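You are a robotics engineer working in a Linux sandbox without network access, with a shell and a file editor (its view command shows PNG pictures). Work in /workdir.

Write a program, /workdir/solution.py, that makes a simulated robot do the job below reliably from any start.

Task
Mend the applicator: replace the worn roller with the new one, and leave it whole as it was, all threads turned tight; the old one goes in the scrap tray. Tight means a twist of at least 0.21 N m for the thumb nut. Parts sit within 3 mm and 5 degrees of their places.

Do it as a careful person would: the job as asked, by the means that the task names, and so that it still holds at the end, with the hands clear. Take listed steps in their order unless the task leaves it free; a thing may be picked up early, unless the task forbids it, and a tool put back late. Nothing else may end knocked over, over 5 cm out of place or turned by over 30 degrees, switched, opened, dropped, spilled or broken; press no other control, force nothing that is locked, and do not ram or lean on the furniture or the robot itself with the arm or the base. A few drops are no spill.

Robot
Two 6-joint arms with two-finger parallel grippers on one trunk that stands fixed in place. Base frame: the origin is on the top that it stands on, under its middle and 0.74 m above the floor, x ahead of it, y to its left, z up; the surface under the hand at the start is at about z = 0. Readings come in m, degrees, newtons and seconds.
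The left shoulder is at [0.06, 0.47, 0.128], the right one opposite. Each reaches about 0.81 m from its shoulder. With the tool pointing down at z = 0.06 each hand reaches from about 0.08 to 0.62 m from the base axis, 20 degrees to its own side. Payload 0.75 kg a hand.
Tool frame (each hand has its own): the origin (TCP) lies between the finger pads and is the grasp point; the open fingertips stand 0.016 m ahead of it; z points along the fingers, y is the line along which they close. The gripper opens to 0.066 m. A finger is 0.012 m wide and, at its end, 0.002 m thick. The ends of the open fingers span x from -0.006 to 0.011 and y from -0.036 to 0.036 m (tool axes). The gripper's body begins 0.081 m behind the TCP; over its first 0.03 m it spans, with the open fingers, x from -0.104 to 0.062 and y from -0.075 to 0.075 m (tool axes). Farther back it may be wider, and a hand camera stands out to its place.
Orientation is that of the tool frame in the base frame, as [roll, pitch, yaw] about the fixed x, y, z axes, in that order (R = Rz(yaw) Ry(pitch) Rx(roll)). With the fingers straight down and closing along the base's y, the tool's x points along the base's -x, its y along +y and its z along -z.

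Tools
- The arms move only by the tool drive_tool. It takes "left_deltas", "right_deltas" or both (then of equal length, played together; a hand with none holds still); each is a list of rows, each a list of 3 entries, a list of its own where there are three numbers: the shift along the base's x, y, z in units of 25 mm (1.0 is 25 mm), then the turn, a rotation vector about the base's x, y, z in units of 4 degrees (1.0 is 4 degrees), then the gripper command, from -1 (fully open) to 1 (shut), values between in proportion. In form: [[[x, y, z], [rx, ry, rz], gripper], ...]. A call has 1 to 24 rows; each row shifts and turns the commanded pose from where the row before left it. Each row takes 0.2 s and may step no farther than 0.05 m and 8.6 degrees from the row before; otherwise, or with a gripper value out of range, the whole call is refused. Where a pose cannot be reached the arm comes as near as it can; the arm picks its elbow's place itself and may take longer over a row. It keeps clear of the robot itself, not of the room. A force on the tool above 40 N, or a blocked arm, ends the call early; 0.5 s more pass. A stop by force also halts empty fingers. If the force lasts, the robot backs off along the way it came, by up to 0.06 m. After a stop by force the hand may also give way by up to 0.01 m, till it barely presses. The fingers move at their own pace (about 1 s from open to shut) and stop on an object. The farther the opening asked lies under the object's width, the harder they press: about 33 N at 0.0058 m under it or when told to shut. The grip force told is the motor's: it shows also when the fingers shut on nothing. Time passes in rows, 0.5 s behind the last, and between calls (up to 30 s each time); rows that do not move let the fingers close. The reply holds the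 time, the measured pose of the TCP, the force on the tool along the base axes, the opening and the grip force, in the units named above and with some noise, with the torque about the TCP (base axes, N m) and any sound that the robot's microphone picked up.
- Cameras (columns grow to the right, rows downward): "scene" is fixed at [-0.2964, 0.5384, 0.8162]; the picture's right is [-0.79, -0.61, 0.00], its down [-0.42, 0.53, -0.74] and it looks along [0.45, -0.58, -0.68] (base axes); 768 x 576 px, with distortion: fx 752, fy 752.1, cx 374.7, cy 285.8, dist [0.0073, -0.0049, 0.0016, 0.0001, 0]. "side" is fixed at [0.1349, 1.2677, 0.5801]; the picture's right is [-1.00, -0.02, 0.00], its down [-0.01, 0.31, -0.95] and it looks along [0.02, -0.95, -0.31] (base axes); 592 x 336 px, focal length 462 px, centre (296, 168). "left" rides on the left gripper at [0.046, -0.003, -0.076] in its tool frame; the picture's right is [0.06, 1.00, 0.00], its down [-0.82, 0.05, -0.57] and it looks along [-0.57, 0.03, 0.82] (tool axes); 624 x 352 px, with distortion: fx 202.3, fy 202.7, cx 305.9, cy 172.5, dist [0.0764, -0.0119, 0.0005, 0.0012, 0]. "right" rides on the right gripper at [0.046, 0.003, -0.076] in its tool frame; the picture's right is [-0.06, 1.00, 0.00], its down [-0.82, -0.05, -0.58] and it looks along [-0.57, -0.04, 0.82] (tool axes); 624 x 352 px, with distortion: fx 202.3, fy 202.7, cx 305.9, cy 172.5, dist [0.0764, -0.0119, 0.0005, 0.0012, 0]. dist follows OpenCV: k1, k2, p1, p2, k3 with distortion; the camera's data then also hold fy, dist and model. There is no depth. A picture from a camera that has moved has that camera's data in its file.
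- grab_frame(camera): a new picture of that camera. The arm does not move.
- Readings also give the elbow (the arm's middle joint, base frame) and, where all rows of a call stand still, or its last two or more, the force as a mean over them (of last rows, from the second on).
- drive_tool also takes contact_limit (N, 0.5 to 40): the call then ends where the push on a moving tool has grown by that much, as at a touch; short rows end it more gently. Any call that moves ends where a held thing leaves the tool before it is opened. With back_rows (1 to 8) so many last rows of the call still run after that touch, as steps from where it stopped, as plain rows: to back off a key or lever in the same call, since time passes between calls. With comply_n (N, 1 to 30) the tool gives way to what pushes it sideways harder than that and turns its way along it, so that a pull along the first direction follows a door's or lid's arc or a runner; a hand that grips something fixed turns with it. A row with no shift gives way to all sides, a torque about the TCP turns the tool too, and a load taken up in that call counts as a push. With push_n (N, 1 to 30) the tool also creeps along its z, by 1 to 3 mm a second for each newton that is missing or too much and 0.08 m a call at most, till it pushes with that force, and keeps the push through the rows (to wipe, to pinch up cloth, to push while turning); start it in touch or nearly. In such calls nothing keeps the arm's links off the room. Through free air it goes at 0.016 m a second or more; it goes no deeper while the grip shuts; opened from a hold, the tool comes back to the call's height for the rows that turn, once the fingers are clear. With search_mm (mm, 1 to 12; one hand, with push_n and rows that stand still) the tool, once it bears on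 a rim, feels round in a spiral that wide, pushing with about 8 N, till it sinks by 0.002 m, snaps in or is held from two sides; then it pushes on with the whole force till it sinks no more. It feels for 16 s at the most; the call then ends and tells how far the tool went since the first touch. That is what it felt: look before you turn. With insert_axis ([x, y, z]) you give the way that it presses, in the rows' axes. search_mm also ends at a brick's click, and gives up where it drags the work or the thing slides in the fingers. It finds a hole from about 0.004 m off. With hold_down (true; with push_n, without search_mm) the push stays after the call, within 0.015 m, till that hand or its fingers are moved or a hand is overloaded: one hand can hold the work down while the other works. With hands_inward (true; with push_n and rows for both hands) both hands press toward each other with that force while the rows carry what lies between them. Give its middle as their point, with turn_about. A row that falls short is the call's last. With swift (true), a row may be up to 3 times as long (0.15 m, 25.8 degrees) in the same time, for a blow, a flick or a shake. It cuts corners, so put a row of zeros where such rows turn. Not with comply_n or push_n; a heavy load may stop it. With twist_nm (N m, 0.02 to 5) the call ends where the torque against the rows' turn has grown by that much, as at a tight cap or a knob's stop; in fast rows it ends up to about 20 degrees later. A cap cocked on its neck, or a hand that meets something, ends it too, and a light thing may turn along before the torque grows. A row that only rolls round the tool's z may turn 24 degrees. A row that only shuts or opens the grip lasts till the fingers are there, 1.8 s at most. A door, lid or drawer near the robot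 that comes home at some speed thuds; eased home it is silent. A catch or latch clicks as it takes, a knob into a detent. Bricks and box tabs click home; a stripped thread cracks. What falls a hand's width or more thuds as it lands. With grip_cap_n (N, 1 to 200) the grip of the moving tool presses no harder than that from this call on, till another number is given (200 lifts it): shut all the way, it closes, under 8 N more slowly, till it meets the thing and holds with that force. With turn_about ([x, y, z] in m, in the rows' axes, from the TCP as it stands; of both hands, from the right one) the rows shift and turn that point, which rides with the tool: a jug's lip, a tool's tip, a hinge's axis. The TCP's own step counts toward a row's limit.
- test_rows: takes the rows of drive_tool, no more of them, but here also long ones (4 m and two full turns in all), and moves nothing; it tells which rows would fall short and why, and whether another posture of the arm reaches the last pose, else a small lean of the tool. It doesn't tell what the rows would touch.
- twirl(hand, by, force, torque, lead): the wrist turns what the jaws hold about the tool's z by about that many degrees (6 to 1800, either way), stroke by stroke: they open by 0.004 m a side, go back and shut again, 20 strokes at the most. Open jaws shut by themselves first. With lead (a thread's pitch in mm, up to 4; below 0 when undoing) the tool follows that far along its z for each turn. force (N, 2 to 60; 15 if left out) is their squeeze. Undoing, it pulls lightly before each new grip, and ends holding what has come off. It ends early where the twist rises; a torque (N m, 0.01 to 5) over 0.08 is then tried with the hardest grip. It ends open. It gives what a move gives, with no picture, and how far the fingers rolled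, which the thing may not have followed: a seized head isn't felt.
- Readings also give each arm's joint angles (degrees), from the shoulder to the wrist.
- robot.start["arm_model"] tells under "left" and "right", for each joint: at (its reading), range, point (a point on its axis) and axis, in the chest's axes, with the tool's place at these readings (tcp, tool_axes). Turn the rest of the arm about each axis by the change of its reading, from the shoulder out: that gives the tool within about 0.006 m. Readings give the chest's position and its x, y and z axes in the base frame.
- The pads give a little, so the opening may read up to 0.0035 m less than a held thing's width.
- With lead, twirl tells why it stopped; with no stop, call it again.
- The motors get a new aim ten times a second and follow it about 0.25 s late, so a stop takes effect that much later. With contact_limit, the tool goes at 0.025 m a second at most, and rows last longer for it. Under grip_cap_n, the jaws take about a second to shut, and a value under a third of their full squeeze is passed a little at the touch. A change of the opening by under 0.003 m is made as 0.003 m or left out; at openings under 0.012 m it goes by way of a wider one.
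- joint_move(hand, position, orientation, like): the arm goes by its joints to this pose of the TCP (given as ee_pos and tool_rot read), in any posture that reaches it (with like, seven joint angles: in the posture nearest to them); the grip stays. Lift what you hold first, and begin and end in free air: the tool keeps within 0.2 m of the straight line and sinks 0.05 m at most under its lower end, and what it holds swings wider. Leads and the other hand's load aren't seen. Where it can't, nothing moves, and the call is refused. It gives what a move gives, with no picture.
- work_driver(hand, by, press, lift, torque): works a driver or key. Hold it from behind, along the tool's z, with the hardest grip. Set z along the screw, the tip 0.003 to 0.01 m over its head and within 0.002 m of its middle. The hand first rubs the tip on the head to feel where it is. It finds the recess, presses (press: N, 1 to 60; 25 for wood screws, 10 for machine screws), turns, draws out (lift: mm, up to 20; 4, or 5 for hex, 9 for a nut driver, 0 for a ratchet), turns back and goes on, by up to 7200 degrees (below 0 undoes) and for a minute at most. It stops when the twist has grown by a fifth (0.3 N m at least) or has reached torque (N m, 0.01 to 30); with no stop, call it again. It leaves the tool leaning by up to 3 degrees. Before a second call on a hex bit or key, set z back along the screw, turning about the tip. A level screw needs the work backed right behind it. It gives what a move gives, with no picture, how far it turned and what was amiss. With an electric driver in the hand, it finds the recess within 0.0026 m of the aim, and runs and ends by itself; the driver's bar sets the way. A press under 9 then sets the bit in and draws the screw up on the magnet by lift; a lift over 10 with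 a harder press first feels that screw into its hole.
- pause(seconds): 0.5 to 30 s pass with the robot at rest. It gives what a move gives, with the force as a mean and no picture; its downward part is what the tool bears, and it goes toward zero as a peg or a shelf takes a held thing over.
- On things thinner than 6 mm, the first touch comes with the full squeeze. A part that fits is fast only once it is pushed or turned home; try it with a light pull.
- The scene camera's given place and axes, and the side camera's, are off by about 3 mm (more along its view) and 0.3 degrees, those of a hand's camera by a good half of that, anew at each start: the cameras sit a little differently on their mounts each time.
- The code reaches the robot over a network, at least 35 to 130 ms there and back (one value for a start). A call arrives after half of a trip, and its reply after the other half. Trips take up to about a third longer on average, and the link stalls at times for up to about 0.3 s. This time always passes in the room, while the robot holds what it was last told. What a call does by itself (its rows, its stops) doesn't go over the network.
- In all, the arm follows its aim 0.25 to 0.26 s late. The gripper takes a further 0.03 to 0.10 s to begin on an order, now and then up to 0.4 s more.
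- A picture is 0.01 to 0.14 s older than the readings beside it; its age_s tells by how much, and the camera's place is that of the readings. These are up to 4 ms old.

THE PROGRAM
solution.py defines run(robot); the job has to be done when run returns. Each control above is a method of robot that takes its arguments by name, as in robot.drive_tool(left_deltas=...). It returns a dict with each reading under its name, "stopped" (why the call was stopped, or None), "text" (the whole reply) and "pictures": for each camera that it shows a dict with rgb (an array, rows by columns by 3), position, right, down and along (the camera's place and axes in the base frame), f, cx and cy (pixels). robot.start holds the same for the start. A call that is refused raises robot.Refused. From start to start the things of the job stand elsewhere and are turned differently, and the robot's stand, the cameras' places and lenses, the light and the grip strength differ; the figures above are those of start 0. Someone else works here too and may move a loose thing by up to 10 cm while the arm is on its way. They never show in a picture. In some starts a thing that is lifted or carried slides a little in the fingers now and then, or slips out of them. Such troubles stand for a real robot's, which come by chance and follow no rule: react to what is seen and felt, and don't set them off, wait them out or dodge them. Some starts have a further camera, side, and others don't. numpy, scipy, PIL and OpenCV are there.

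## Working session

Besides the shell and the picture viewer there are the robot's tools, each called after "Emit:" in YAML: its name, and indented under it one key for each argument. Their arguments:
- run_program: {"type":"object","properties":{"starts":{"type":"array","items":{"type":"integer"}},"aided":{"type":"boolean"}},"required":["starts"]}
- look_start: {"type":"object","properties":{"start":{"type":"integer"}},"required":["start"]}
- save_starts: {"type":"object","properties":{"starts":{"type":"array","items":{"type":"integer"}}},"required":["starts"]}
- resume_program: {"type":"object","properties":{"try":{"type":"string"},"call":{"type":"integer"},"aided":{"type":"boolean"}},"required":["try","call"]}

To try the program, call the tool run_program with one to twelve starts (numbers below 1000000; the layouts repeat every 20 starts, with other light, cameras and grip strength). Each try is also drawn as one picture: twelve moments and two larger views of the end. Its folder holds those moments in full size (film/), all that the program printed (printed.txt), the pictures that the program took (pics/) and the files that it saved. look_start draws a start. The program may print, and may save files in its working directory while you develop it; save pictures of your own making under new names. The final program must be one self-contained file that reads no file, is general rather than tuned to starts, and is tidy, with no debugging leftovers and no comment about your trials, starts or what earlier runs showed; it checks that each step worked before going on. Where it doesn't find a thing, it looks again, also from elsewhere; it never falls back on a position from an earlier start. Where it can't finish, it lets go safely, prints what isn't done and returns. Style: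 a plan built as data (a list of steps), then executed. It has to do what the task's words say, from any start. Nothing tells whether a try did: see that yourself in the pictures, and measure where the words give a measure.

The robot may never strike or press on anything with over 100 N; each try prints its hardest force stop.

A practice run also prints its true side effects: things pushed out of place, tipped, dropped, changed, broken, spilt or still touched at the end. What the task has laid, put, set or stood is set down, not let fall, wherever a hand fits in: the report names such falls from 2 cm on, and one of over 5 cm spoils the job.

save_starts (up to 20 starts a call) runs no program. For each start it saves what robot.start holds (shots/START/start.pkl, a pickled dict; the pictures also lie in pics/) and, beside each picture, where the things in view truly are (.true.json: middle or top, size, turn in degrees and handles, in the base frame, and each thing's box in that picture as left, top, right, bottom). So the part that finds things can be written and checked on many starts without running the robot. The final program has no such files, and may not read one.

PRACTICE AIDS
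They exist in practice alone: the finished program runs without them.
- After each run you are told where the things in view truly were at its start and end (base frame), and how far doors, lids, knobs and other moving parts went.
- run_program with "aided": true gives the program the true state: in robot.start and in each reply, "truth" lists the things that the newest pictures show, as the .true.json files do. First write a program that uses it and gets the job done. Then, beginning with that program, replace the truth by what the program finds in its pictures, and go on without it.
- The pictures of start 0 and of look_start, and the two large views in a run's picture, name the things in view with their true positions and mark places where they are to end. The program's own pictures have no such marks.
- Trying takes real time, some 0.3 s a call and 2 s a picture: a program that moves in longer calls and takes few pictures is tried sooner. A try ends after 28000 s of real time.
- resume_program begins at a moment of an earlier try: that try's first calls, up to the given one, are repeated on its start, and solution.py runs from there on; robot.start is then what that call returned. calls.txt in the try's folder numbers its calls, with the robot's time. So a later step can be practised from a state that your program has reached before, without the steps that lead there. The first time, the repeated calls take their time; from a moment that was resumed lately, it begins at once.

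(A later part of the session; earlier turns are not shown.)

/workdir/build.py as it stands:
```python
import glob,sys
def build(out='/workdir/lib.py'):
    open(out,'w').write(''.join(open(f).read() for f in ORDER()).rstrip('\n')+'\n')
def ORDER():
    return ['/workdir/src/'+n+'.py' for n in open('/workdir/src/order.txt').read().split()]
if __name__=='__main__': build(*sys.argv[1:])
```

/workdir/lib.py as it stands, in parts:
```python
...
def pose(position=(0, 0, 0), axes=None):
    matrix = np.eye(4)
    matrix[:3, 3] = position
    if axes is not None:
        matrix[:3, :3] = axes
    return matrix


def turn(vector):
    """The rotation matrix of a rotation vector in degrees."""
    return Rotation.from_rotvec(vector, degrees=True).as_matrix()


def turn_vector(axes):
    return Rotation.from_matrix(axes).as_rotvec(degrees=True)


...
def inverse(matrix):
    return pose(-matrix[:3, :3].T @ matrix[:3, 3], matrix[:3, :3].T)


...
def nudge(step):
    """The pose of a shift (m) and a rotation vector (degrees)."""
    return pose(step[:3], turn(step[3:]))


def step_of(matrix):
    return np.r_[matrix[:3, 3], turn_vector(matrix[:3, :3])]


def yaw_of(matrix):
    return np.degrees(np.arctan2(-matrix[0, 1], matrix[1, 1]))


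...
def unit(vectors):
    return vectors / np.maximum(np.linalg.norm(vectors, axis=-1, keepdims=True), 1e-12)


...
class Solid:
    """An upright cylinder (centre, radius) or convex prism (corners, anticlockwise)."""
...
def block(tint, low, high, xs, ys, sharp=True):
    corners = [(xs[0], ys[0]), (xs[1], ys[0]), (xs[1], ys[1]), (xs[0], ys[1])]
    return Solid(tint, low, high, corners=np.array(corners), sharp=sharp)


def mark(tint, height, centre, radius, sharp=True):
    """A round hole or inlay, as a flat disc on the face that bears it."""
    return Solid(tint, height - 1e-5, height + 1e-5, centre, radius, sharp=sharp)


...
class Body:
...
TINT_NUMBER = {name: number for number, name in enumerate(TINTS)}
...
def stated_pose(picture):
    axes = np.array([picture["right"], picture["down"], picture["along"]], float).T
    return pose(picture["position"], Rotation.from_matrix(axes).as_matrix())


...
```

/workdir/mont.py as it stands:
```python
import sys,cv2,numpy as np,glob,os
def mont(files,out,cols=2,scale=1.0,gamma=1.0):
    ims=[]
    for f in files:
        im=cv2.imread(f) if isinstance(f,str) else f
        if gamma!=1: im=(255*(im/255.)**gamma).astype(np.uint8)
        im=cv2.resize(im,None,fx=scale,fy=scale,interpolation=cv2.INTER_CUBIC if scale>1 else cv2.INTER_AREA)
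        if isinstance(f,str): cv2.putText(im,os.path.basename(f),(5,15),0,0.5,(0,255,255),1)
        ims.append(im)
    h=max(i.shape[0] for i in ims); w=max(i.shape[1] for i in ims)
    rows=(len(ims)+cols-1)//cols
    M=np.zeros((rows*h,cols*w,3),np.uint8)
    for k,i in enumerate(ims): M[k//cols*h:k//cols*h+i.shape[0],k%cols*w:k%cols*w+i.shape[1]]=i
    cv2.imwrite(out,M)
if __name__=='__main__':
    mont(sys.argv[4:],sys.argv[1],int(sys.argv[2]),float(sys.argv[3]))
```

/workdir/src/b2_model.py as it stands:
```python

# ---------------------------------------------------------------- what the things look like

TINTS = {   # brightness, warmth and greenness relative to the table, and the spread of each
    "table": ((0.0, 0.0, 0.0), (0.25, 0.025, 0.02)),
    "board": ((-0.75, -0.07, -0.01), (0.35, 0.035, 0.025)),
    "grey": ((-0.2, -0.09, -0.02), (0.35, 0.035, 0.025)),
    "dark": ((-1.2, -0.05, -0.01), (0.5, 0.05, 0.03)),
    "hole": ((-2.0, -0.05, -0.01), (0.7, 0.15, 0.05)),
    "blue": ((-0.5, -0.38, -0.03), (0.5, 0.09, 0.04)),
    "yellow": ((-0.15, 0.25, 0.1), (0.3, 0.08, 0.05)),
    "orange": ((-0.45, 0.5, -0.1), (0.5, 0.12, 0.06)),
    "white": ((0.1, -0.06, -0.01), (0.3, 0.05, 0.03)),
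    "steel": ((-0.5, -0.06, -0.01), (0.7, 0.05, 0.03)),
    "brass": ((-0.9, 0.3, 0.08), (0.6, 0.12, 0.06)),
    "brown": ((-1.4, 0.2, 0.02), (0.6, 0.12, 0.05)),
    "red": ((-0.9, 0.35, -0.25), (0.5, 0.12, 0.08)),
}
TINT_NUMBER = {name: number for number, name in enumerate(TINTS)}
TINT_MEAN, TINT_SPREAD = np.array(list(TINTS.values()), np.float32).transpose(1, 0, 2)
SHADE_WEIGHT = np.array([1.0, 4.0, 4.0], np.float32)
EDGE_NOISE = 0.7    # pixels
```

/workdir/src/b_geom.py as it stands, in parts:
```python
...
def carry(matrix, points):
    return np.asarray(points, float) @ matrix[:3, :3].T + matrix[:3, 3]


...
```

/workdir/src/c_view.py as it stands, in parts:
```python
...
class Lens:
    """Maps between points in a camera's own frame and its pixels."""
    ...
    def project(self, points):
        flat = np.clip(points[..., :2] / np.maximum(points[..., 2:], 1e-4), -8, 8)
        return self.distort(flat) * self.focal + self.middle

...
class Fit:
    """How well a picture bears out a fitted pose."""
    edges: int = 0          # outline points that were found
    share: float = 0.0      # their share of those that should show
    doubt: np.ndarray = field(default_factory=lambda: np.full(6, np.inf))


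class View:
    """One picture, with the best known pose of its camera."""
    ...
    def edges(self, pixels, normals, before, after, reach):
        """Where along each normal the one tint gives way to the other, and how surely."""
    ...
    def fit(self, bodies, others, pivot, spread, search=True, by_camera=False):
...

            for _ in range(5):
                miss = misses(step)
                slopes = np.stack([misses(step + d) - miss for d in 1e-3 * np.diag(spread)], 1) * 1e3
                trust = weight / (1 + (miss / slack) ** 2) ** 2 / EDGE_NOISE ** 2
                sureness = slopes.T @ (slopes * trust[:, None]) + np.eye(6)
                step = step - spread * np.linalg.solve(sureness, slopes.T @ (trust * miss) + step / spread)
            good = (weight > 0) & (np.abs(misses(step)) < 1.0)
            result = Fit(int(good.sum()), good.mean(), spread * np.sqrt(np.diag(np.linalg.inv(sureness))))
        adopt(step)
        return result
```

View /workdir/view/m.png

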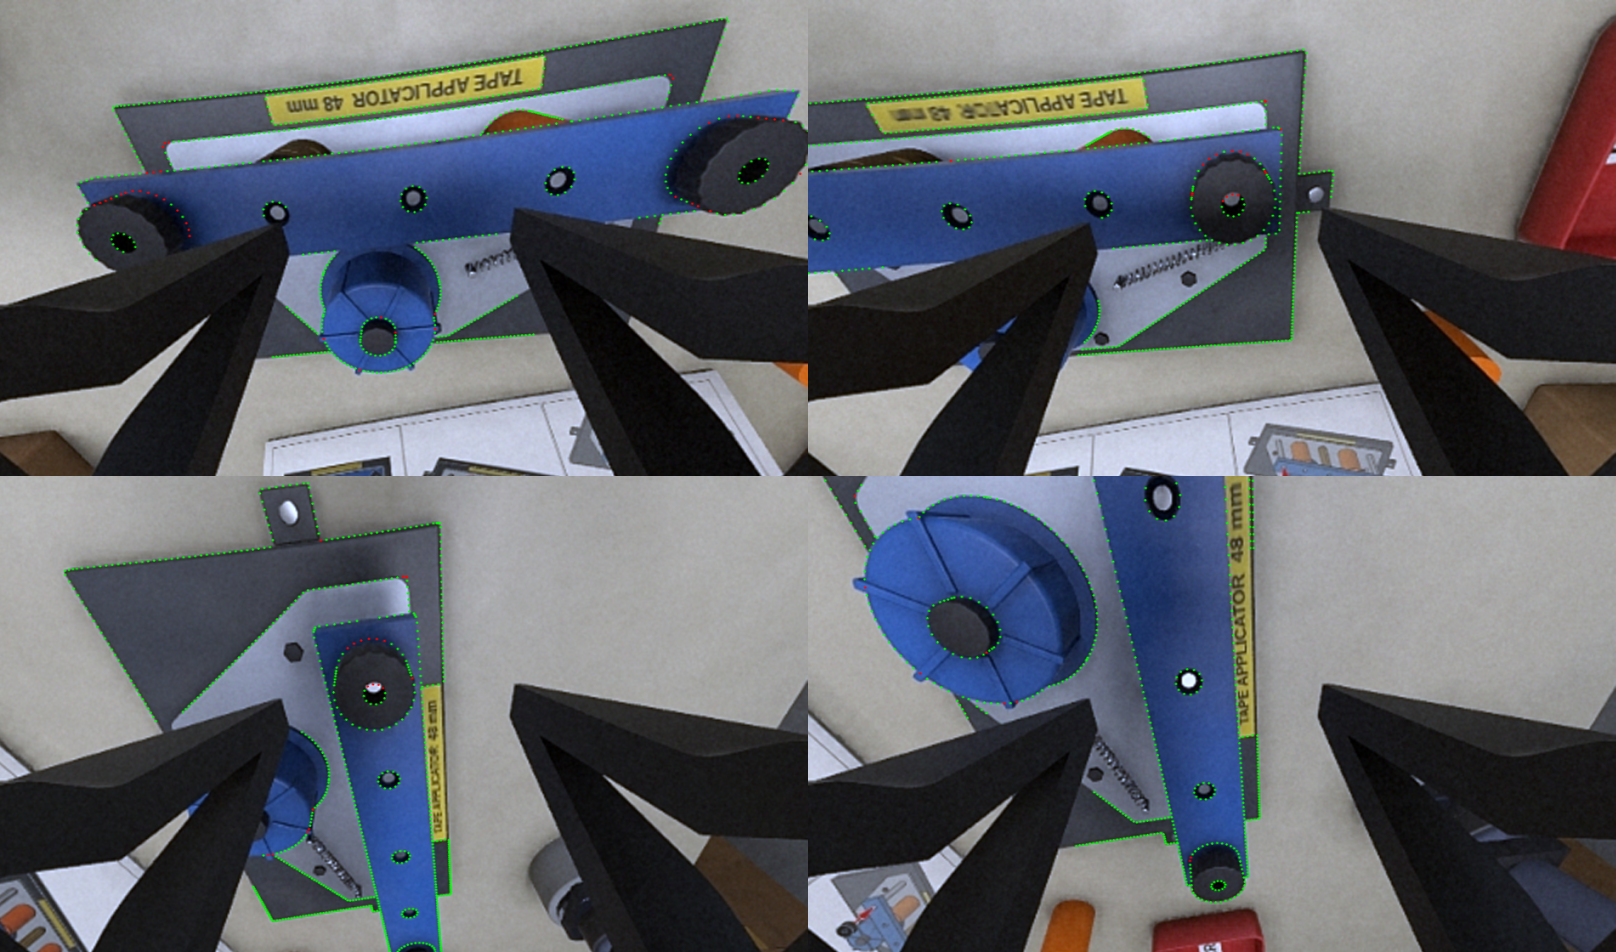

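```bash
cd /workdir; cat > kin0.py <<'E'
from lib import *
import pickle
np.set_printoptions(suppress=True,linewidth=200)
def toolpose(r,h): return pose(r[h+'_ee_pos'],Rotation.from_euler('xyz',r[h+'_tool_rot'],degrees=True).as_matrix())
class Kin:
    def __init__(s,start,h):
        m=start['arm_model'][h]; s.keep=[0,1,3,4,5,6]
        s.at=np.array(m['at'])[s.keep]; s.pt=np.array(m['point'])[s.keep]+start['chest position']; s.ax=unit(np.array(m['axis'])[s.keep])
        s.T0=pose(np.array(m['tcp'])+start['chest position'],Rotation.from_matrix(np.array(m['tool_axes']).T).as_matrix())
    def fk(s,q):
        T=np.eye(4)
        for a,p,d in zip(s.ax,s.pt,q-s.at):
            R=turn(a*d); T=T@pose(p-R@p,R)
        return T@s.T0
    def ik(s,T,q):
        f=lambda q: np.r_[(s.fk(q)[:3,3]-T[:3,3])*1e3,turn_vector(s.fk(q)[:3,:3]@T[:3,:3].T)*3]
        return least_squares(f,q).x
if __name__=='__main__':
    M={}
    for h in ['left','right']:
        st=[]
        for s in range(20):
            d=pickle.load(open(f'shots/{s}/start.pkl','rb'))
            st.append(step_of(inverse(toolpose(d,h))@stated_pose(d['pictures'][h])))
        st=np.array(st); print(h,st.mean(0).round(5),st.std(0).round(5)); M[h]=nudge(st.mean(0))
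    pickle.dump(M,open('mount.pkl','wb'))
    d=pickle.load(open('shots/0/start.pkl','rb')); K=Kin(d,'right')
    P,cams=pickle.load(open('geo.pkl','rb')); log=pickle.load(open('runs/002_start0/log.pkl','rb'))
    q=np.array(d['right_joint angles'])[K.keep]
    for r,c in zip(log[:8],cams):
        Tr=stated_pose(r['pictures']['right'])@inverse(M['right']); Tt=c@inverse(M['right'])
        q=K.ik(Tr,q); qt=K.ik(Tt,q)
        print(q.round(1),'dq',(qt-q).round(2),'dp',((Tt-Tr)[:3,3]*1e3).round(1),'dr',turn_vector(Tt[:3,:3]@Tr[:3,:3].T).round(2))
E
python3 kin0.py; python3 - <<'E'
import cv2,numpy as np
ims=[]
for s,h in [(0,'right'),(0,'left'),(1,'right'),(2,'left'),(4,'right'),(7,'left')]:
    a=cv2.imread(f'/workdir/shots/{s}/pics/000_{h}.png')[105:205,200:420]
    ims.append(cv2.resize((255*(a/255.)**0.6).astype(np.uint8),None,fx=3.5,fy=3.5,interpolation=cv2.INTER_CUBIC))
import sys; sys.path.insert(0,'/workdir')
from mont import mont
mont(ims,'/workdir/view/m.png',2)
E
```

```text
left [  0.04666  -0.00283  -0.07581 -28.06145 -26.43291  83.66001] [0.00077 0.00078 0.00018 0.05885 0.06021 0.06628]
right [  0.04669   0.00278  -0.0756  -26.85603 -28.52523  90.23963] [0.00097 0.00095 0.00017 0.05352 0.06583 0.0628 ]
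[69.8 -2.9 98.2 -0.1 84.5 69.7] dq [-2.27 -0.82  0.48  3.64  1.66 -0.14] dp [-2.4 -8.2  2.8] dr [ 0.09  3.86 -2.4 ]
[ 69.8  -1.8 106.5  -0.4  75.1  69.8] dq [-2.33 -0.87  0.54  3.66  1.6  -0.18] dp [-1.8 -8.2  2.7] dr [ 0.12  3.77 -3.02]
[74.5 19.  79.4 -0.4 81.9 74.6] dq [-1.97 -0.78  0.74  3.51  1.51  0.18] dp [ 0.6 -9.1  2.7] dr [-0.43  3.75 -2.63]
[ 60.5 -21.  126.3  -0.5  74.7  60.7] dq [-3.05 -0.66  0.17  3.81  1.72 -0.94] dp [-3.8 -5.6  2.2] dr [ 0.88  3.79 -3.06]
[ 59.4 -21.1 126.2   0.7  75.1 -30.6] dq [-3.33 -0.1  -0.27  3.74  1.92 -1.22] dp [-1.8 -4.5  2.5] dr [ 0.7   3.89 -3.  ]
[ 69.1  -1.3 106.3   0.8  75.3 -20.8] dq [-2.57 -0.36 -0.05  3.64  1.98 -0.39] dp [ 0.2 -6.9  3.1] dr [-0.1   3.87 -3.03]
[ 69.1   0.4 109.8   0.8  69.7 -20.8] dq [-2.63 -0.35 -0.02  3.63  1.95 -0.44] dp [ 1.  -7.   2.8] dr [-0.14  3.78 -3.35]
[ 74.5  19.3  79.1   0.8  82.  -15.4] dq [-2.25 -0.55  0.37  3.65  1.74 -0.18] dp [ 2.6 -8.5  3.1] dr [-0.44  3.92 -2.51]
```

View /workdir/view/m.png

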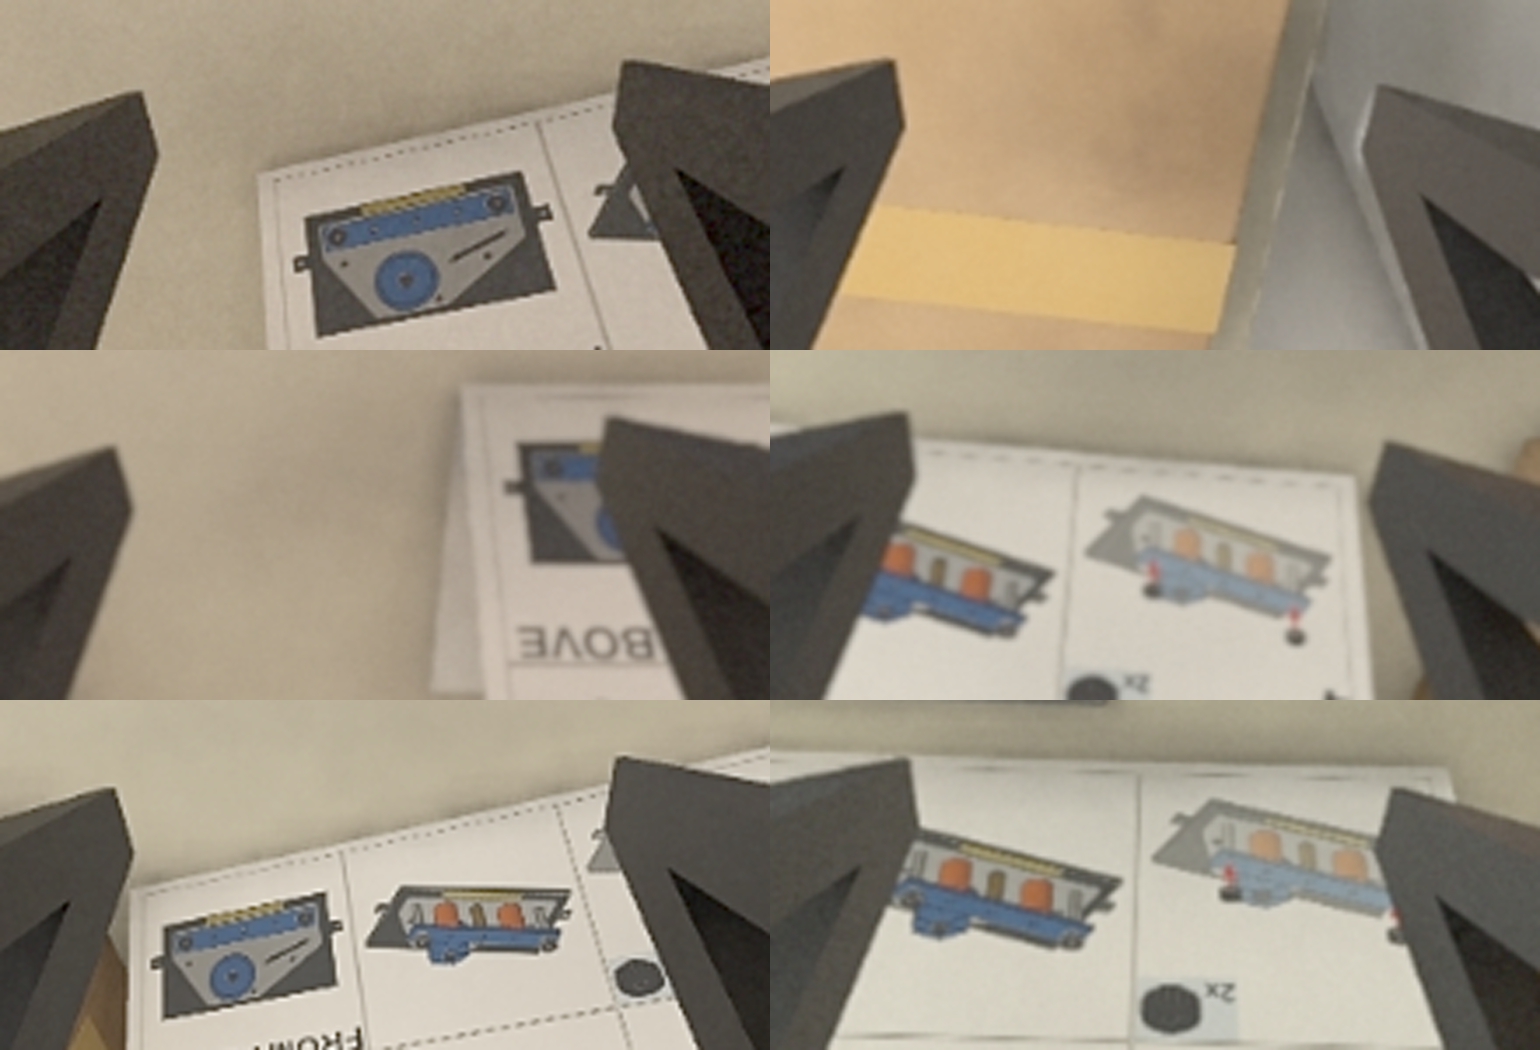

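```bash
cd /workdir; python3 - <<'E'
from kin0 import *
import re
for s in range(0,6):
    d=pickle.load(open(f'shots/{s}/start.pkl','rb')); print([(d['pictures'][h]['cx'],d['pictures'][h]['cy'],d['pictures'][h]['fy'],d['pictures'][h]['dist'][0]) for h in ('left','right')])
d=pickle.load(open('shots/0/start.pkl','rb')); K=Kin(d,'right')
def jac(q):
    T=K.fk(q); return np.array([np.r_[(K.fk(q+e*0.01)-T)[:3,3]*1e3,turn_vector(K.fk(q+e*0.01)[:3,:3]@T[:3,:3].T)]/0.01 for e in np.eye(6)]).T
prev=np.array(d['right_joint angles'])[K.keep]
for l in open('runs/002_start0/printed.txt'):
    if not l.startswith('cmd'): continue
    a=[np.array([float(x) for x in m.replace(',',' ').split()]) for m in re.findall(r'\[([^\]]+)\]',l)]
    q=a[5][K.keep]; lag=-np.linalg.solve(jac(q),np.r_[a[1],a[2]])
    print(a[0],'moved',(q-prev).round(1),'lag',lag.round(2)); prev=q
E
```

```text
[(305.9, 172.5, 202.7, np.float64(0.0764)), (305.9, 172.5, 202.7, np.float64(0.0764))]
[(305.9, 172.5, 202.7, np.float64(0.0764)), (305.9, 172.5, 202.7, np.float64(0.0764))]
[(305.9, 172.5, 202.7, np.float64(0.0764)), (305.9, 172.5, 202.7, np.float64(0.0764))]
[(305.9, 172.5, 202.7, np.float64(0.0764)), (305.9, 172.5, 202.7, np.float64(0.0764))]
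[(305.9, 172.5, 202.7, np.float64(0.0764)), (305.9, 172.5, 202.7, np.float64(0.0764))]
[(305.9, 172.5, 202.7, np.float64(0.0764)), (305.9, 172.5, 202.7, np.float64(0.0764))]
[ 0.2  -0.2   0.25] moved [24.  -7.8  9.4  0.1 -1.9 24.2] lag [ 0.06 -0.71  1.02  0.05 -0.84  0.06]
[ 0.18 -0.15  0.2 ] moved [ 7.1  6.5  2.1 -0.1 -9.5  7. ] lag [-0.11  0.    0.61  0.12 -0.36 -0.02]
[ 0.18 -0.15  0.2 ] moved [0. 0. 0. 0. 0. 0.] lag [-0.12  0.    0.55  0.12 -0.3  -0.03]
[ 0.18 -0.15  0.2 ] moved [0.  0.1 0.  0.  0.  0. ] lag [-0.14 -0.06  0.61  0.15 -0.38 -0.06]
[ 0.181 -0.15   0.2  ] moved [0.  0.  0.1 0.  0.  0. ] lag [-0.25  0.03  0.48  0.12 -0.26 -0.17]
[ 0.182 -0.15   0.2  ] moved [-0.1  0.   0.   0.  -0.1  0. ] lag [-0.34  0.05  0.35  0.15 -0.23 -0.35]
[ 0.183 -0.15   0.2  ] moved [-0.3  0.1  0.   0.   0.  -0.3] lag [-0.29  0.06  0.23  0.15 -0.13 -0.31]
[ 0.184 -0.15   0.2  ] moved [-0.1  0.   0.   0.   0.  -0.1] lag [-0.29  0.16  0.12  0.15 -0.12 -0.31]
[ 0.185 -0.15   0.2  ] moved [-0.1  0.   0.1  0.   0.  -0.1] lag [-0.32  0.15  0.14  0.19 -0.21 -0.44]
[ 0.184 -0.15   0.2  ] moved [0. 0. 0. 0. 0. 0.] lag [-0.16  0.09  0.18  0.19 -0.2  -0.27]
[ 0.183 -0.15   0.2  ] moved [0.  0.  0.1 0.  0.  0. ] lag [-0.02  0.01  0.16  0.22 -0.19 -0.14]
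[ 0.182 -0.15   0.2  ] moved [ 0.   0.   0.  -0.1 -0.1  0. ] lag [ 0.09 -0.04  0.17  0.22 -0.16  0.07]
[ 0.181 -0.15   0.2  ] moved [0.2 0.  0.1 0.  0.  0.2] lag [ 0.01 -0.12  0.21  0.26 -0.21 -0.01]
[ 0.18 -0.15  0.2 ] moved [0.2 0.  0.  0.  0.  0.1] lag [ 0.06 -0.2   0.27  0.16 -0.22  0.05]
[ 0.18  -0.149  0.2  ] moved [0.1 0.  0.  0.  0.  0.2] lag [-0.04  0.    0.03  0.16 -0.19 -0.06]
[ 0.18  -0.148  0.2  ] moved [0.1 0.  0.  0.  0.  0.1] lag [-0.12  0.19 -0.17  0.26 -0.15 -0.14]
[ 0.18  -0.147  0.2  ] moved [0.  0.  0.  0.  0.1 0. ] lag [-0.06  0.35 -0.33  0.26 -0.14 -0.09]
[ 0.18  -0.146  0.2  ] moved [ 0.1  0.1 -0.1  0.   0.   0.1] lag [-0.1   0.44 -0.5   0.16 -0.09 -0.11]
[ 0.18  -0.145  0.2  ] moved [ 0.1  0.2 -0.1  0.   0.   0. ] lag [-0.04  0.43 -0.59  0.16  0.01 -0.06]
[ 0.18  -0.146  0.2  ] moved [ 0.   0.  -0.1  0.   0.   0. ] lag [-0.09  0.23 -0.34  0.16 -0.04 -0.11]
[ 0.18  -0.147  0.2  ] moved [0. 0. 0. 0. 0. 0.] lag [-0.21  0.06 -0.15  0.26 -0.03 -0.23]
[ 0.18  -0.148  0.2  ] moved [0. 0. 0. 0. 0. 0.] lag [-0.27 -0.12  0.06  0.26 -0.06 -0.29]
[ 0.18  -0.149  0.2  ] moved [ 0.   0.   0.1  0.  -0.1  0. ] lag [-0.29 -0.32  0.24  0.2  -0.16 -0.31]
[ 0.18 -0.15  0.2 ] moved [-0.1  0.   0.2  0.   0.   0. ] lag [-0.31 -0.45  0.18  0.27 -0.16 -0.33]
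[ 0.18 -0.15  0.15] moved [-0.1  0.6  7.9 -0.2 -9.2 -0.1] lag [-0.18  0.65  0.12  0.41 -0.41 -0.28]
[ 0.18  -0.035  0.15 ] moved [  4.8  20.8 -27.1   0.    6.8   4.8] lag [ 0.17  0.25 -0.62  0.47  0.18  0.1 ]
[ 0.18  -0.265  0.15 ] moved [-14.2 -39.8  46.7  -0.1  -7.2 -14.1] lag [-0.57  0.07  0.04  0.55 -0.04 -0.71]
[ 0.18  -0.265  0.15 ] moved [ -1.2  -0.2   0.1   1.2   0.5 -91.3] lag [ 0.62  0.31 -0.04 -0.72 -0.46  0.6 ]
[ 0.18 -0.15  0.15] moved [  9.9  19.7 -19.9   0.1   0.1   9.9] lag [ 0.54  0.1   0.23 -0.77 -0.62  0.43]
[ 0.18 -0.15  0.12] moved [ 0.   1.8  3.6  0.  -5.6  0. ] lag [ 0.58  0.2   0.56 -0.85 -0.65  0.56]
[ 0.18 -0.15  0.15] moved [ 0.  -0.9 -3.   0.   5.3  0. ] lag [ 0.49 -0.76 -0.39 -0.78 -0.22  0.5 ]
[ 0.18  -0.035  0.15 ] moved [  5.4  19.7 -27.7   0.    7.    5.5] lag [ 0.29 -0.01 -0.38 -0.85  0.05  0.22]
```

```bash
cd /workdir; cat > fing.py <<'E'
from kin0 import *
from geo0 import hidden_open
import glob
def poly(g,w,sgn):
    A=(g[0],0,g[1]);B=(g[2],0,g[3]);C=(g[4],0,-0.02);D=(g[5],0.025,g[6])
    return (np.array([D,A,B,C])+[0,w/2+g[7],0])*[1,sgn,1]
def samples(g,w):
    P=[];T=[]
    for sgn in(-1,1):
        p=poly(g,w,sgn)
        for a,b,n in zip(p[:-1],p[1:],(14,8,18)):
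            t=np.linspace(0.15,0.85,n) if n==8 else np.linspace(0.06,0.94,n)
            P.append(a+t[:,None]*(b-a)); T.append(np.tile(unit(b-a)*sgn,(n,1)))
    return np.vstack(P),np.vstack(T)
def find(v,mount,g,w,reach):
    P,T=samples(g,w); pr=lambda X: v.lens.project(carry(inverse(mount),X))
    px=pr(P); n=unit(pr(P+1e-4*T)-px)[:,::-1]*[1,-1]
    f,s=v.edges(px,n,np.full(len(P),TINT_NUMBER['table']),np.full(len(P),TINT_NUMBER['dark']),reach)
    f2,s2=v.edges(px,-n,np.full(len(P),TINT_NUMBER['table']),np.full(len(P),TINT_NUMBER['dark']),reach)
    if s2.sum()>s.sum(): f,s=f2,s2
    return f,n,s
def solve(data,g,free):
    sh=np.zeros((len(data),3))
    for reach,fs in ((10,3),(6,1),(3,0.4),(2,0.3)):
        obs=[find(v,pose(s)@m,g,w,reach) for (v,m,w,k),s in zip(data,[sh[d[3]] for d in data])]
        def f(x):
            gg=g.copy(); gg[free]=x[:len(free)]*1e-3; S=x[len(free):].reshape(-1,3)*1e-3; r=[]
            for (v,m,w,k),(q,n,s) in zip(data,obs):
                e=((v.lens.project(carry(inverse(pose(S[k])@m),samples(gg,w)[0]))-q)*n).sum(1)
                r.append(np.sign(e)*np.sqrt(np.log1p((e/fs)**2))*fs*np.sqrt(s)*(s>0.1)/0.3)
            return np.r_[np.concatenate(r),S.ravel()/0.003]
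        x=least_squares(f,np.r_[g[free],sh.ravel()]*1e3,max_nfev=12).x
        g[free]=x[:len(free)]*1e-3; sh=x[len(free):].reshape(-1,3)*1e-3
        print(reach,(g*1e3).round(2),np.median(np.abs(f(x))))
    return g,sh
if __name__=='__main__':
    data=[]
    for s in range(20):
        d=pickle.load(open(f'shots/{s}/start.pkl','rb'))
        for h in ('right','left'):
            p=d['pictures'][h]; data.append((View(p,stated_pose(p)),inverse(toolpose(d,h))@stated_pose(p),d[h+'_width'],len(data)))
    g=np.array([0.008,0.016,-0.002,0.016,-0.004,0.011,-0.003,0.0])
    g,sh=solve(data,g,[0,1,2,4,6])
    print((np.c_[sh,[m[:3,3]+s for (v,m,w,k),s in zip(data,sh)]]*1e3).round(1)[:16]); print(sh.mean(0),sh.std(0))
E
time python3 fing.py
```

```text
10 [  7.27  16.06  -3.16  16.    -8.8   11.   -13.59   0.  ] 0.4867760148192266
6 [  7.    15.93  -3.4   16.    -9.5   11.   -17.34   0.  ] 0.34440069638202586
3 [  7.6   15.94  -2.81  16.    -8.93  11.   -15.84   0.  ] 0.3037032625038961
2 [  7.98  15.92  -2.41  16.    -8.56  11.   -14.64   0.  ] 0.28213539234820384
[[ -1.3  -2.4  -1.6  46.1   1.4 -77.1]
 [ -1.7   0.1  -0.9  45.3  -2.  -76.9]
 [ -1.2  -0.3   1.2  45.7   3.8 -74.3]
 [ -0.3  -2.4  -0.1  46.   -4.  -75.6]
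 [ -1.8   1.5  -0.7  45.5   3.2 -76.3]
 [ -0.9   0.5  -1.7  46.2  -3.2 -77.7]
 [ -2.7  -0.3   1.2  44.4   3.4 -74.7]
 [ -1.1  -1.1  -1.1  46.   -3.3 -77.2]
 [ -2.6   1.8   1.6  44.2   3.3 -73.8]
 [ -3.1   0.8   2.5  44.1  -3.2 -73.4]
 [ -1.3   3.1   1.   45.7   4.6 -74.5]
 [  0.9   0.7  -3.9  48.1  -3.1 -79.7]
 [ -1.5   0.1  -0.6  46.    2.1 -76.2]
 [ -2.9   0.7  -1.8  44.6  -2.9 -77.5]
 [ -3.3  -2.7  -1.2  44.3   1.1 -76.5]
 [ -1.7  -1.9  -1.8  45.5  -3.9 -77.3]]
[-0.00106387 -0.00004973 -0.00058376] [0.00140823 0.00129225 0.00173704]
real	0m36.523s
user	0m41.182s
sys	0m0.415s
```

```bash
cd /workdir; python3 - <<'E'
s=open('src/c_view.py').read()
s=s.replace('''    doubt: np.ndarray = field(default_factory=lambda: np.full(6, np.inf))
''','''    doubt: np.ndarray = field(default_factory=lambda: np.eye(6) * 1e6)     # covariance of the step
''')
s=s.replace("spread * np.sqrt(np.diag(np.linalg.inv(sureness))))","np.linalg.inv(sureness) * np.outer(spread, spread))")
open('src/c_view.py','w').write(s)
E
cat >> src/b2_model.py <<'E'
STUD_Y, PIN_Y = 0.115, 0.06             # from the middle of the applicator, along its row of pins
ROLLER_SEAT, PLATE_SEAT, NUT_SEAT = 0.019, 0.078, 0.088
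PIN_TOP, STUD_TOP = 0.086, 0.1
ROLLER_LENGTH, PLATE_THICKNESS, NUT_HEIGHT = 0.056, 0.01, 0.018

FRAME = [
    block("board", 0.0, 0.012, (-0.0443, 0.1446), (-0.1594, 0.1594)),
    block("board", 0.0, 0.0045, (0.0186, 0.0421), (-0.1819, 0.1819)),
    block("yellow", 0.012, 0.0122, (-0.0424, -0.028), (-0.0752, 0.0752)),
    Solid("grey", 0.012, 0.0167, corners=np.array(
        [(-0.0247, -0.139), (0.031, -0.139), (0.135, -0.0749), (0.135, 0.0202), (0.0605, 0.139), (-0.0247, 0.139)])),
    Solid("blue", 0.0167, 0.0216, (0.0881, -0.028), 0.0438),
    Solid("blue", 0.0216, 0.063, (0.0881, -0.028), 0.0356),
    Solid("dark", 0.063, 0.0738, (0.0881, -0.028), 0.0107),
    Solid("brass", ROLLER_SEAT, ROLLER_SEAT + ROLLER_LENGTH, (0.0, 0.0), 0.0105, sharp=False),
    *[Solid("steel", 0.0167, PLATE_SEAT, (0.0, y), 0.008, sharp=False) for y in (-STUD_Y, STUD_Y)],
    *[Solid("steel", PLATE_SEAT, STUD_TOP, (0.0, y), 0.004, sharp=False) for y in (-STUD_Y, STUD_Y)],
    *[Solid("steel", 0.0167, PIN_TOP, (0.0, y), 0.004, sharp=False) for y in (-PIN_Y, 0.0, PIN_Y)],
]
PLATE = [block("blue", 0.0, PLATE_THICKNESS, (-0.02, 0.02), (-0.135, 0.135)),
         *[mark("hole", PLATE_THICKNESS, (0.0, y), 0.0056) for y in (-STUD_Y, -PIN_Y, 0.0, PIN_Y, STUD_Y)]]
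NUT = [Solid("dark", 0.0, 0.006, radius=0.009, sharp=False), Solid("dark", 0.006, NUT_HEIGHT, radius=0.0152),
       mark("hole", NUT_HEIGHT, (0.0, 0.0), 0.004)]
ROLLER = [Solid("orange", 0.0, ROLLER_LENGTH, radius=0.0206), mark("white", ROLLER_LENGTH, (0.0, 0.0), 0.0115),
          mark("hole", ROLLER_LENGTH + 2e-5, (0.0, 0.0), 0.0055)]
WORN_ROLLER = [Solid("brown", 0.0, ROLLER_LENGTH, radius=0.0206), *ROLLER[1:]]

# The outline of the finger on the tool's +y side, from the plane of its pad.
FINGER = np.array([(0.012, 0.09, -0.03), (0.012, 0.04, -0.025), (0.011, 0.025, -0.0146), (0.009, 0.0, 0.0165), (-0.0014, 0.0, 0.0166),
                   (-0.0075, 0.0, -0.0195), (-0.014, 0.0, -0.058), (-0.014, 0.09, -0.058)])

E
cat > src/d_hand.py <<'E'

# ---------------------------------------------------------------- one arm

OPEN, SHUT, FULL_OPENING = -1.0, 1.0, 0.066
ROW_SHIFT, ROW_TURN = 0.025, 4.0
METRES_DEGREES = np.array([1e-3, 1e-3, 1e-3, 1.0, 1.0, 1.0])


def shifted(matrix, step):
    """A pose moved by a shift and a turn about its own origin, both in base axes."""
    return pose(matrix[:3, 3] + step[:3], turn(step[3:]) @ matrix[:3, :3])


def gap(goal, matrix):
    """The step for which shifted(matrix, step) is goal."""
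    return np.r_[goal[:3, 3] - matrix[:3, 3], turn_vector(goal[:3, :3] @ matrix[:3, :3].T)]


def raised(matrix, height):
    return pose((0, 0, height)) @ matrix


def fingers_down(position, yaw):
    """The tool pointing down; at yaw 0 the fingers close along y and the camera looks toward +x."""
    return pose(position, turn([0, 0, yaw]) @ np.diag([-1.0, 1.0, -1.0]))


class Chain:
    """The arm's joints, from the model that the robot gives."""

    def __init__(self, start, side):
        model = start["arm_model"][side]
        chest = pose(start["chest position"], np.array(start["chest axes"]).T)
        self.joints = [n for n, axis in enumerate(model["axis"]) if any(axis)]
        self.rest, self.limits = np.array(model["at"])[self.joints], np.array(model["range"])[self.joints]
        self.points = carry(chest, model["point"])[self.joints]
        self.axes = unit(np.array(model["axis"])[self.joints] @ chest[:3, :3].T)
        self.tool = chest @ pose(model["tcp"], Rotation.from_matrix(np.array(model["tool_axes"]).T).as_matrix())

    def place(self, angles):
        """The tool's pose, and its step for one degree of each joint."""
        motion, points, axes = np.eye(4), [], []
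        for point, axis, rotation in zip(self.points, self.axes, turn(self.axes * (angles - self.rest)[:, None])):
            points.append(carry(motion, point))
            axes.append(motion[:3, :3] @ axis)
            motion = motion @ pose(point - rotation @ point, rotation)
        tool = motion @ self.tool
        return tool, np.c_[np.radians(np.cross(axes, tool[:3, 3] - points)), axes].T

    def solve(self, goal, angles):
        """The joint angles for a pose, near the given ones."""
        for _ in range(30):
            tool, slopes = self.place(angles)
            slopes, miss = slopes / METRES_DEGREES[:, None], gap(goal, tool) / METRES_DEGREES
            change = np.linalg.solve(slopes.T @ slopes + 0.01 * np.eye(6), slopes.T @ miss)
            angles = angles + change / max(1.0, np.abs(change).max() / 20)
            if np.abs(change).max() < 0.01:
                break
        return angles


class ErrorMap:
    """Learns from pictures how far the tool truly lies from its reading (Gaussian process regression)."""

    JOINT_OFFSET = np.array([2.0, 1.0, 1.0, 2.5, 2.5, 2.5])
    JOINT_DRIFT = np.array([0.15, 0.25, 0.25, 0.3, 0.3, 0.3])
    JOINT_PLAY = np.array([0.05, 0.05, 0.05, 0.15, 0.15, 0.15])
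    POSTURE_RANGE = np.array([40.0, 35.0, 45.0, 40.0, 40.0, 200.0])

    def __init__(self, chain):
        self.chain = chain
        self.places, self.errors, self.doubts = [], [], []
        self.inverse = np.zeros((0, 0))

    def describe(self, angles):
        tool, slopes = self.chain.place(angles)
        return angles, slopes, tool[:3, :3], len(self.places)

    def relation(self, first, second):
        likeness_of_postures = np.exp(-0.5 * (((first[0] - second[0]) / self.POSTURE_RANGE) ** 2).sum())
        joints = self.JOINT_OFFSET ** 2 + self.JOINT_DRIFT ** 2 * likeness_of_postures
        joints = joints + self.JOINT_PLAY ** 2 * np.exp(-abs(first[3] - second[3]) / 4)
        result = first[1] * joints @ second[1].T
        result[:3, :3] += 0.005 ** 2 * np.eye(3) + 0.001 ** 2 * first[2] @ second[2].T
        result[3:, 3:] += 0.3 ** 2 * np.eye(3) + 0.3 ** 2 * first[2] @ second[2].T
        return result

    def add(self, angles, error, doubt):
        self.places.append(self.describe(angles))
        self.errors.append(error)
        self.doubts.append(doubt)
        relations = np.block([[self.relation(a, b) + (doubt if a is b else 0) for a in self.places]
                              for b, doubt in zip(self.places, self.doubts)]).T
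        self.inverse = np.linalg.inv(relations)

    def at(self, angles):
        """The expected step from reading to true pose, and its spread."""
        here = self.describe(angles)
        doubt = self.relation(here, here)
        if not self.places:
            return np.zeros(6), np.sqrt(np.diag(doubt))
        relations = np.hstack([self.relation(here, place) for place in self.places])
        weights = relations @ self.inverse
        return weights @ np.concatenate(self.errors), np.sqrt(np.abs(np.diag(doubt - weights @ relations.T)))


class Hand:
    """One arm with its gripper and camera.  Poses are true ones unless they are called readings."""

    def __init__(self, robot, side):
        self.robot, self.side = robot, side
        self.chain = Chain(robot.start, side)
        self.errors = ErrorMap(self.chain)
        self.note(robot.start)
        self.command, self.grip = self.reading, OPEN
        self.stated_mount = inverse(self.reading) @ stated_pose(robot.start["pictures"][side])
        self.mount = self.stated_mount
        self.lens = Lens(robot.start["pictures"][side])

    def note(self, reply):
        def value(name):
            return np.array(reply[f"{self.side}_{name}"], float)

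        self.reading = pose(value("ee_pos"), Rotation.from_euler("xyz", value("tool_rot"), degrees=True).as_matrix())
        self.angles, self.width = value("joint angles")[self.chain.joints], float(value("width"))
        self.force, self.torque = value("force"), value("wrist_torque")
        self.stopped, self.text = reply.get("stopped"), reply.get("text", "")

    @property
    def tool(self):
        return shifted(self.reading, self.errors.at(self.angles)[0])

    def reading_for(self, goal):
        reading = goal
        for _ in range(3):
            error = self.errors.at(self.chain.solve(reading, self.angles))[0]
            reading = shifted(goal, -error)
        return reading

    def drive(self, steps, **options):
        """Play steps of the commanded pose, one row each."""
        rows = [[(step[:3] / ROW_SHIFT).tolist(), (step[3:] / ROW_TURN).tolist(), self.grip] for step in steps]
        self.note(self.robot.drive_tool(**{f"{self.side}_deltas": rows}, **options))
        for step in steps:
            self.command = shifted(self.command, step)
        if self.stopped or "push_n" in options:
            self.command = self.reading

    def shift(self, step, pace=0.025, **options):
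        """Move the commanded pose by a step, in rows no longer than pace."""
        count = int(np.ceil(max(np.linalg.norm(step[:3]) / pace, np.linalg.norm(step[3:]) / 8, 1e-9)))
        for done in range(0, count, 24):
            self.drive([step / count] * min(24, count - done), **options)
            if self.stopped:
                break

    def go(self, goal, pace=0.025, **options):
        self.shift(gap(self.reading_for(goal), self.command), pace, **options)

    def settle(self, goal, slack=0.0007, tries=6):
        """Work off what the soft joints leave of the way to a near pose."""
        reading = self.reading_for(goal)
        for _ in range(tries):
            miss = gap(reading, self.reading)
            if np.abs(miss[:3]).max() < slack and np.abs(miss[3:]).max() < 400 * slack:
                break
            self.shift(miss, 0.01)

    def set_grip(self, grip, **options):
        self.grip = grip
        self.drive([np.zeros(6)], **options)

    def finger_outlines(self):
        share = np.linspace(0, 1, 6)[:, None, None]
        outline = ((1 - share) * FINGER + share * np.roll(FINGER, -1, axis=0)).transpose(1, 0, 2).reshape(-1, 3)
        return [(outline + (0, self.width / 2, 0)) * (1, side, 1) for side in (-1, 1)]

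    def view(self):
        picture = self.robot.grab_frame(camera=self.side)["pictures"][self.side]
        hidden = np.zeros(picture["rgb"].shape[:2], np.uint8)
        for outline in self.finger_outlines():
            cv2.fillPoly(hidden, [np.rint(self.lens.project(carry(inverse(self.mount), outline))).astype(np.int32)], 1)
        return View(picture, self.tool @ self.mount, cv2.dilate(hidden, np.ones((7, 7), np.uint8)))

    def sight(self, view, fixed, others):
        """Find the hand's true pose from bodies whose place is known."""
        before = view.camera
        spread = 1.5 * self.errors.at(self.angles)[1] + METRES_DEGREES * [1.5, 1.5, 1.5, 0.5, 0.5, 0.5]
        fit = view.fit(fixed, others, pose(self.tool[:3, 3]), spread, by_camera=True)
        if fit.edges < 60 or fit.share < 0.6:
            view.camera = before
            return fit
        self.errors.add(self.angles, gap(view.camera @ inverse(self.mount), self.reading), fit.doubt)
        return fit

E
echo a_head b_geom b2_model c_view d_hand > src/order.txt; python3 build.py
cat > harness.py <<'E'
"""dev only: logs all calls, replays an earlier log up to a call."""
import pickle, zlib, numpy as np, time, traceback, os
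np.set_printoptions(suppress=True,linewidth=200,precision=4)
def load(run):
    out=[]
    with open(os.path.join(run,'log.pkl'),'rb') as f:
        while True:
            try: out.append(pickle.load(f))
            except EOFError: return out
class Proxy:
    def __init__(s,robot,replay=None,upto=0):
        s.robot=robot; s.Refused=robot.Refused if robot else RuntimeError; s.f=open('log.pkl','wb') if robot else None
        s.old=load(replay)[:upto+1] if replay else []
        s.start=s.old[0][2] if s.old else robot.start
        s.n=0; s.save(('start',{},s.start)); s.last=s.start; s.truth=s.start.get('truth')
    def save(s,e):
        if s.f: pickle.dump(e,s.f); s.f.flush()
    def __getattr__(s,name):
        def call(**kw):
            s.n+=1
            if s.n<len(s.old):
                n,k,r=s.old[s.n]
                assert n==name,(s.n,n,name)
                kw=k
            else:
                if s.robot is None: raise SystemExit('end of log')
                try: r=getattr(s.robot,name)(**kw)
                except s.Refused as e: r=str(e)
            s.save((name,kw,r))
            if isinstance(r,str): raise s.Refused(r)
            s.last=r
            if r.get('truth'): s.truth=r['truth']
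            return r
        return call
    def replaying(s): return s.n+1<len(s.old)
    def tell(s,*names):
        t=s.truth['things'] if isinstance(s.truth,dict) else s.truth
        print('   truth',[(x['name'],x['centre'],x['yaw'],x['tilt']) for x in t if 'centre' in x and any(n in x['name'] for n in names)])
def extra(r):
    import re
    return ' | '.join(l for l in r['text'].split('\n') if not re.match(r'(left_|right_(ee|tool|force|wrist|width|grip|joint|elbow)|chest|clock)',l))
E
cat > exp1.py <<'E'
from lib import *
from harness import extra
def world(W):
    at=lambda y,z: W@pose((0,y,z))
    return dict(frame=Body(FRAME,W),plate=Body(PLATE,at(0,PLATE_SEAT)),nutA=Body(NUT,at(STUD_Y,NUT_SEAT)),nutB=Body(NUT,at(-STUD_Y,NUT_SEAT)),good=Body(ROLLER,at(PIN_Y,ROLLER_SEAT)),worn=Body(WORN_ROLLER,at(-PIN_Y,ROLLER_SEAT)))
def mm(s): return np.round(s/METRES_DEGREES[:len(s)],2)
def run(robot):
    h=Hand(robot,'right'); W=pose((0.18,-0.15,0)); B=world(W)
    h.mount=pose((0.0464,0.0014,-0.0766),h.mount[:3,:3])
    def st(tag): print(robot.n,tag,'t',robot.last.get('clock'),'tool',mm(h.tool[:3,3]),'tilt',np.round(h.tool[:2,2]*57.3,2),'yaw',round(yaw_of(h.tool),1),'lag',mm(gap(h.command,h.reading)),'w',h.width,'F',h.force,'T',h.torque,h.stopped,extra(robot.last))
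    def look(names=None):
        v=h.view(); t0=h.tool; names=names or list(B)
        f=h.sight(v,[B[n] for n in names],[B[n] for n in B if n not in names])
        print(robot.n,'look',f.edges,round(f.share,2),'jump',mm(gap(h.tool,t0)),'sd',mm(np.sqrt(np.diag(f.doubt)))); return v
    h.go(fingers_down((0.18,-0.2,0.25),0)); h.go(fingers_down((0.18,-0.2,0.2),0)); look(); st('a')
    h.go(fingers_down((0.15,-0.25,0.2),160)); look()
    for g in (0,0.9,-1):
        h.set_grip(g); st('grip'); h.view()
    h.go(fingers_down((0.18,-0.265,0.16),90)); look()
    h.go(fingers_down((0.18,-0.265,0.16),-60)); look()
    h.go(fingers_down((0.18,-0.265,0.135),0)); st('b'); look()
    G=fingers_down((0.18,-0.265,0.1085),0)
    h.settle(raised(G,0.02)); st('c'); look()
    h.go(G,0.01); st('d'); h.settle(G); st('e'); look(); h.settle(G); st('f')
    h.note(robot.twirl(hand='right',by=-720,lead=-1.25,force=25)); st('twirl'); h.command=h.reading
    look(['frame','plate']); robot.tell('nut'); robot.grab_frame(camera='scene'); robot.tell('nut')
    h.note(robot.twirl(hand='right',by=-1800,lead=-1.25)); st('twirl'); h.command=h.reading
    look(['frame','plate']); robot.tell('nut')
E
cat > solution.py <<'E'
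import sys; sys.path.insert(0,'/workdir')
import harness, exp1
def run(robot): exp1.run(harness.Proxy(robot))
E
python3 - <<'E'
import sys; sys.path.insert(0,'/workdir')
import pickle, exp1, harness
class R:
    start=pickle.load(open('/workdir/shots/0/start.pkl','rb')); Refused=RuntimeError
    def drive_tool(s,**k): return s.start
    def grab_frame(s,**k): return s.start
    def twirl(s,**k): return s.start
import os; os.chdir('/tmp'); harness.Proxy.tell=lambda *a:0
exp1.run(harness.Proxy(R()))
E
```

```text
3 look 328 0.98 jump [-2.1  -2.49  1.16  2.51  4.02 -1.73] sd [1.17 0.57 0.53 0.13 0.28 0.08]
3 a t 0.0 tool [ 328.6  -257.59  257.16] tilt [-4.59  1.98] yaw -1.6 lag [-150.7   55.1  -56.     0.6   -0.6   -0.2] w 0.0659 F [ 0.  -0.3 -0.2] T [ 0.03 -0.04  0.01] None 
5 look 328 0.98 jump [ 0.21 -0.04 -0.02  0.01  0.05 -0.  ] sd [1.05 0.54 0.55 0.12 0.25 0.08]
6 grip t 0.0 tool [ 328.8  -257.63  257.14] tilt [-4.64  1.99] yaw -1.6 lag [-176.16    9.1   -56.16   -5.37   -0.45  162.31] w 0.0659 F [ 0.  -0.3 -0.2] T [ 0.03 -0.04  0.01] None 
8 grip t 0.0 tool [ 328.8  -257.63  257.14] tilt [-4.64  1.99] yaw -1.6 lag [-176.16    9.1   -56.16   -5.37   -0.45  162.31] w 0.0659 F [ 0.  -0.3 -0.2] T [ 0.03 -0.04  0.01] None 
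10 grip t 0.0 tool [ 328.8  -257.63  257.14] tilt [-4.64  1.99] yaw -1.6 lag [-176.16    9.1   -56.16   -5.37   -0.45  162.31] w 0.0659 F [ 0.  -0.3 -0.2] T [ 0.03 -0.04  0.01] None 
13 look 328 0.98 jump [ 0.08 -0.02 -0.01  0.    0.02 -0.  ] sd [1.02 0.53 0.54 0.12 0.25 0.08]
15 look 328 0.98 jump [ 0.04 -0.01 -0.01  0.    0.01  0.  ] sd [1.   0.53 0.54 0.12 0.24 0.08]
16 b t 0.0 tool [ 328.93 -257.65  257.11] tilt [-4.67  2.  ] yaw -1.6 lag [-146.88   -6.06 -121.22    0.06   -5.07    3.41] w 0.0659 F [ 0.  -0.3 -0.2] T [ 0.03 -0.04  0.01] None 
17 look 329 0.99 jump [ 0.03 -0.   -0.    0.    0.01 -0.  ] sd [0.99 0.52 0.53 0.12 0.24 0.08]
23 c t 0.0 tool [ 328.95 -257.65  257.11] tilt [-4.67  2.  ] yaw -1.6 lag [-1029.01   -41.87  -887.64     0.58   -35.29    24.44] w 0.0659 F [ 0.  -0.3 -0.2] T [ 0.03 -0.04  0.01] None 
24 look 328 0.98 jump [ 0.02 -0.01 -0.01  0.    0.01  0.  ] sd [0.99 0.53 0.54 0.12 0.24 0.08]
29 d t 0.0 tool [ 328.98 -257.65  257.1 ] tilt [-4.68  2.  ] yaw -1.6 lag [-147.45   -5.67 -147.79    0.15   -4.92    3.81] w 0.0659 F [ 0.  -0.3 -0.2] T [ 0.03 -0.04  0.01] None 
35 e t 0.0 tool [ 328.98 -257.65  257.1 ] tilt [-4.68  2.  ] yaw -1.6 lag [-1032.16   -39.72 -1034.5      1.02   -34.44    26.66] w 0.0659 F [ 0.  -0.3 -0.2] T [ 0.03 -0.04  0.01] None 
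36 look 328 0.98 jump [ 0.02 -0.   -0.    0.    0.   -0.  ] sd [0.98 0.53 0.54 0.12 0.24 0.08]
42 f t 0.0 tool [ 328.99 -257.66  257.1 ] tilt [-4.68  2.  ] yaw -1.6 lag [-1916.94   -73.74 -1921.21     1.9    -63.98    49.51] w 0.0659 F [ 0.  -0.3 -0.2] T [ 0.03 -0.04  0.01] None 
43 twirl t 0.0 tool [ 328.99 -257.66  257.1 ] tilt [-4.68  2.  ] yaw -1.6 lag [-1916.94   -73.74 -1921.21     1.9    -63.98    49.51] w 0.0659 F [ 0.  -0.3 -0.2] T [ 0.03 -0.04  0.01] None 
44 look 329 0.99 jump [ 0.01  0.   -0.    0.    0.   -0.  ] sd [0.98 0.52 0.53 0.12 0.24 0.08]
46 twirl t 0.0 tool [ 329.   -257.66  257.1 ] tilt [-4.69  2.  ] yaw -1.6 lag [0. 0. 0. 0. 0. 0.] w 0.0659 F [ 0.  -0.3 -0.2] T [ 0.03 -0.04  0.01] None 
47 look 329 0.99 jump [ 0.01 -0.   -0.    0.    0.   -0.  ] sd [0.98 0.52 0.53 0.12 0.24 0.08]
```

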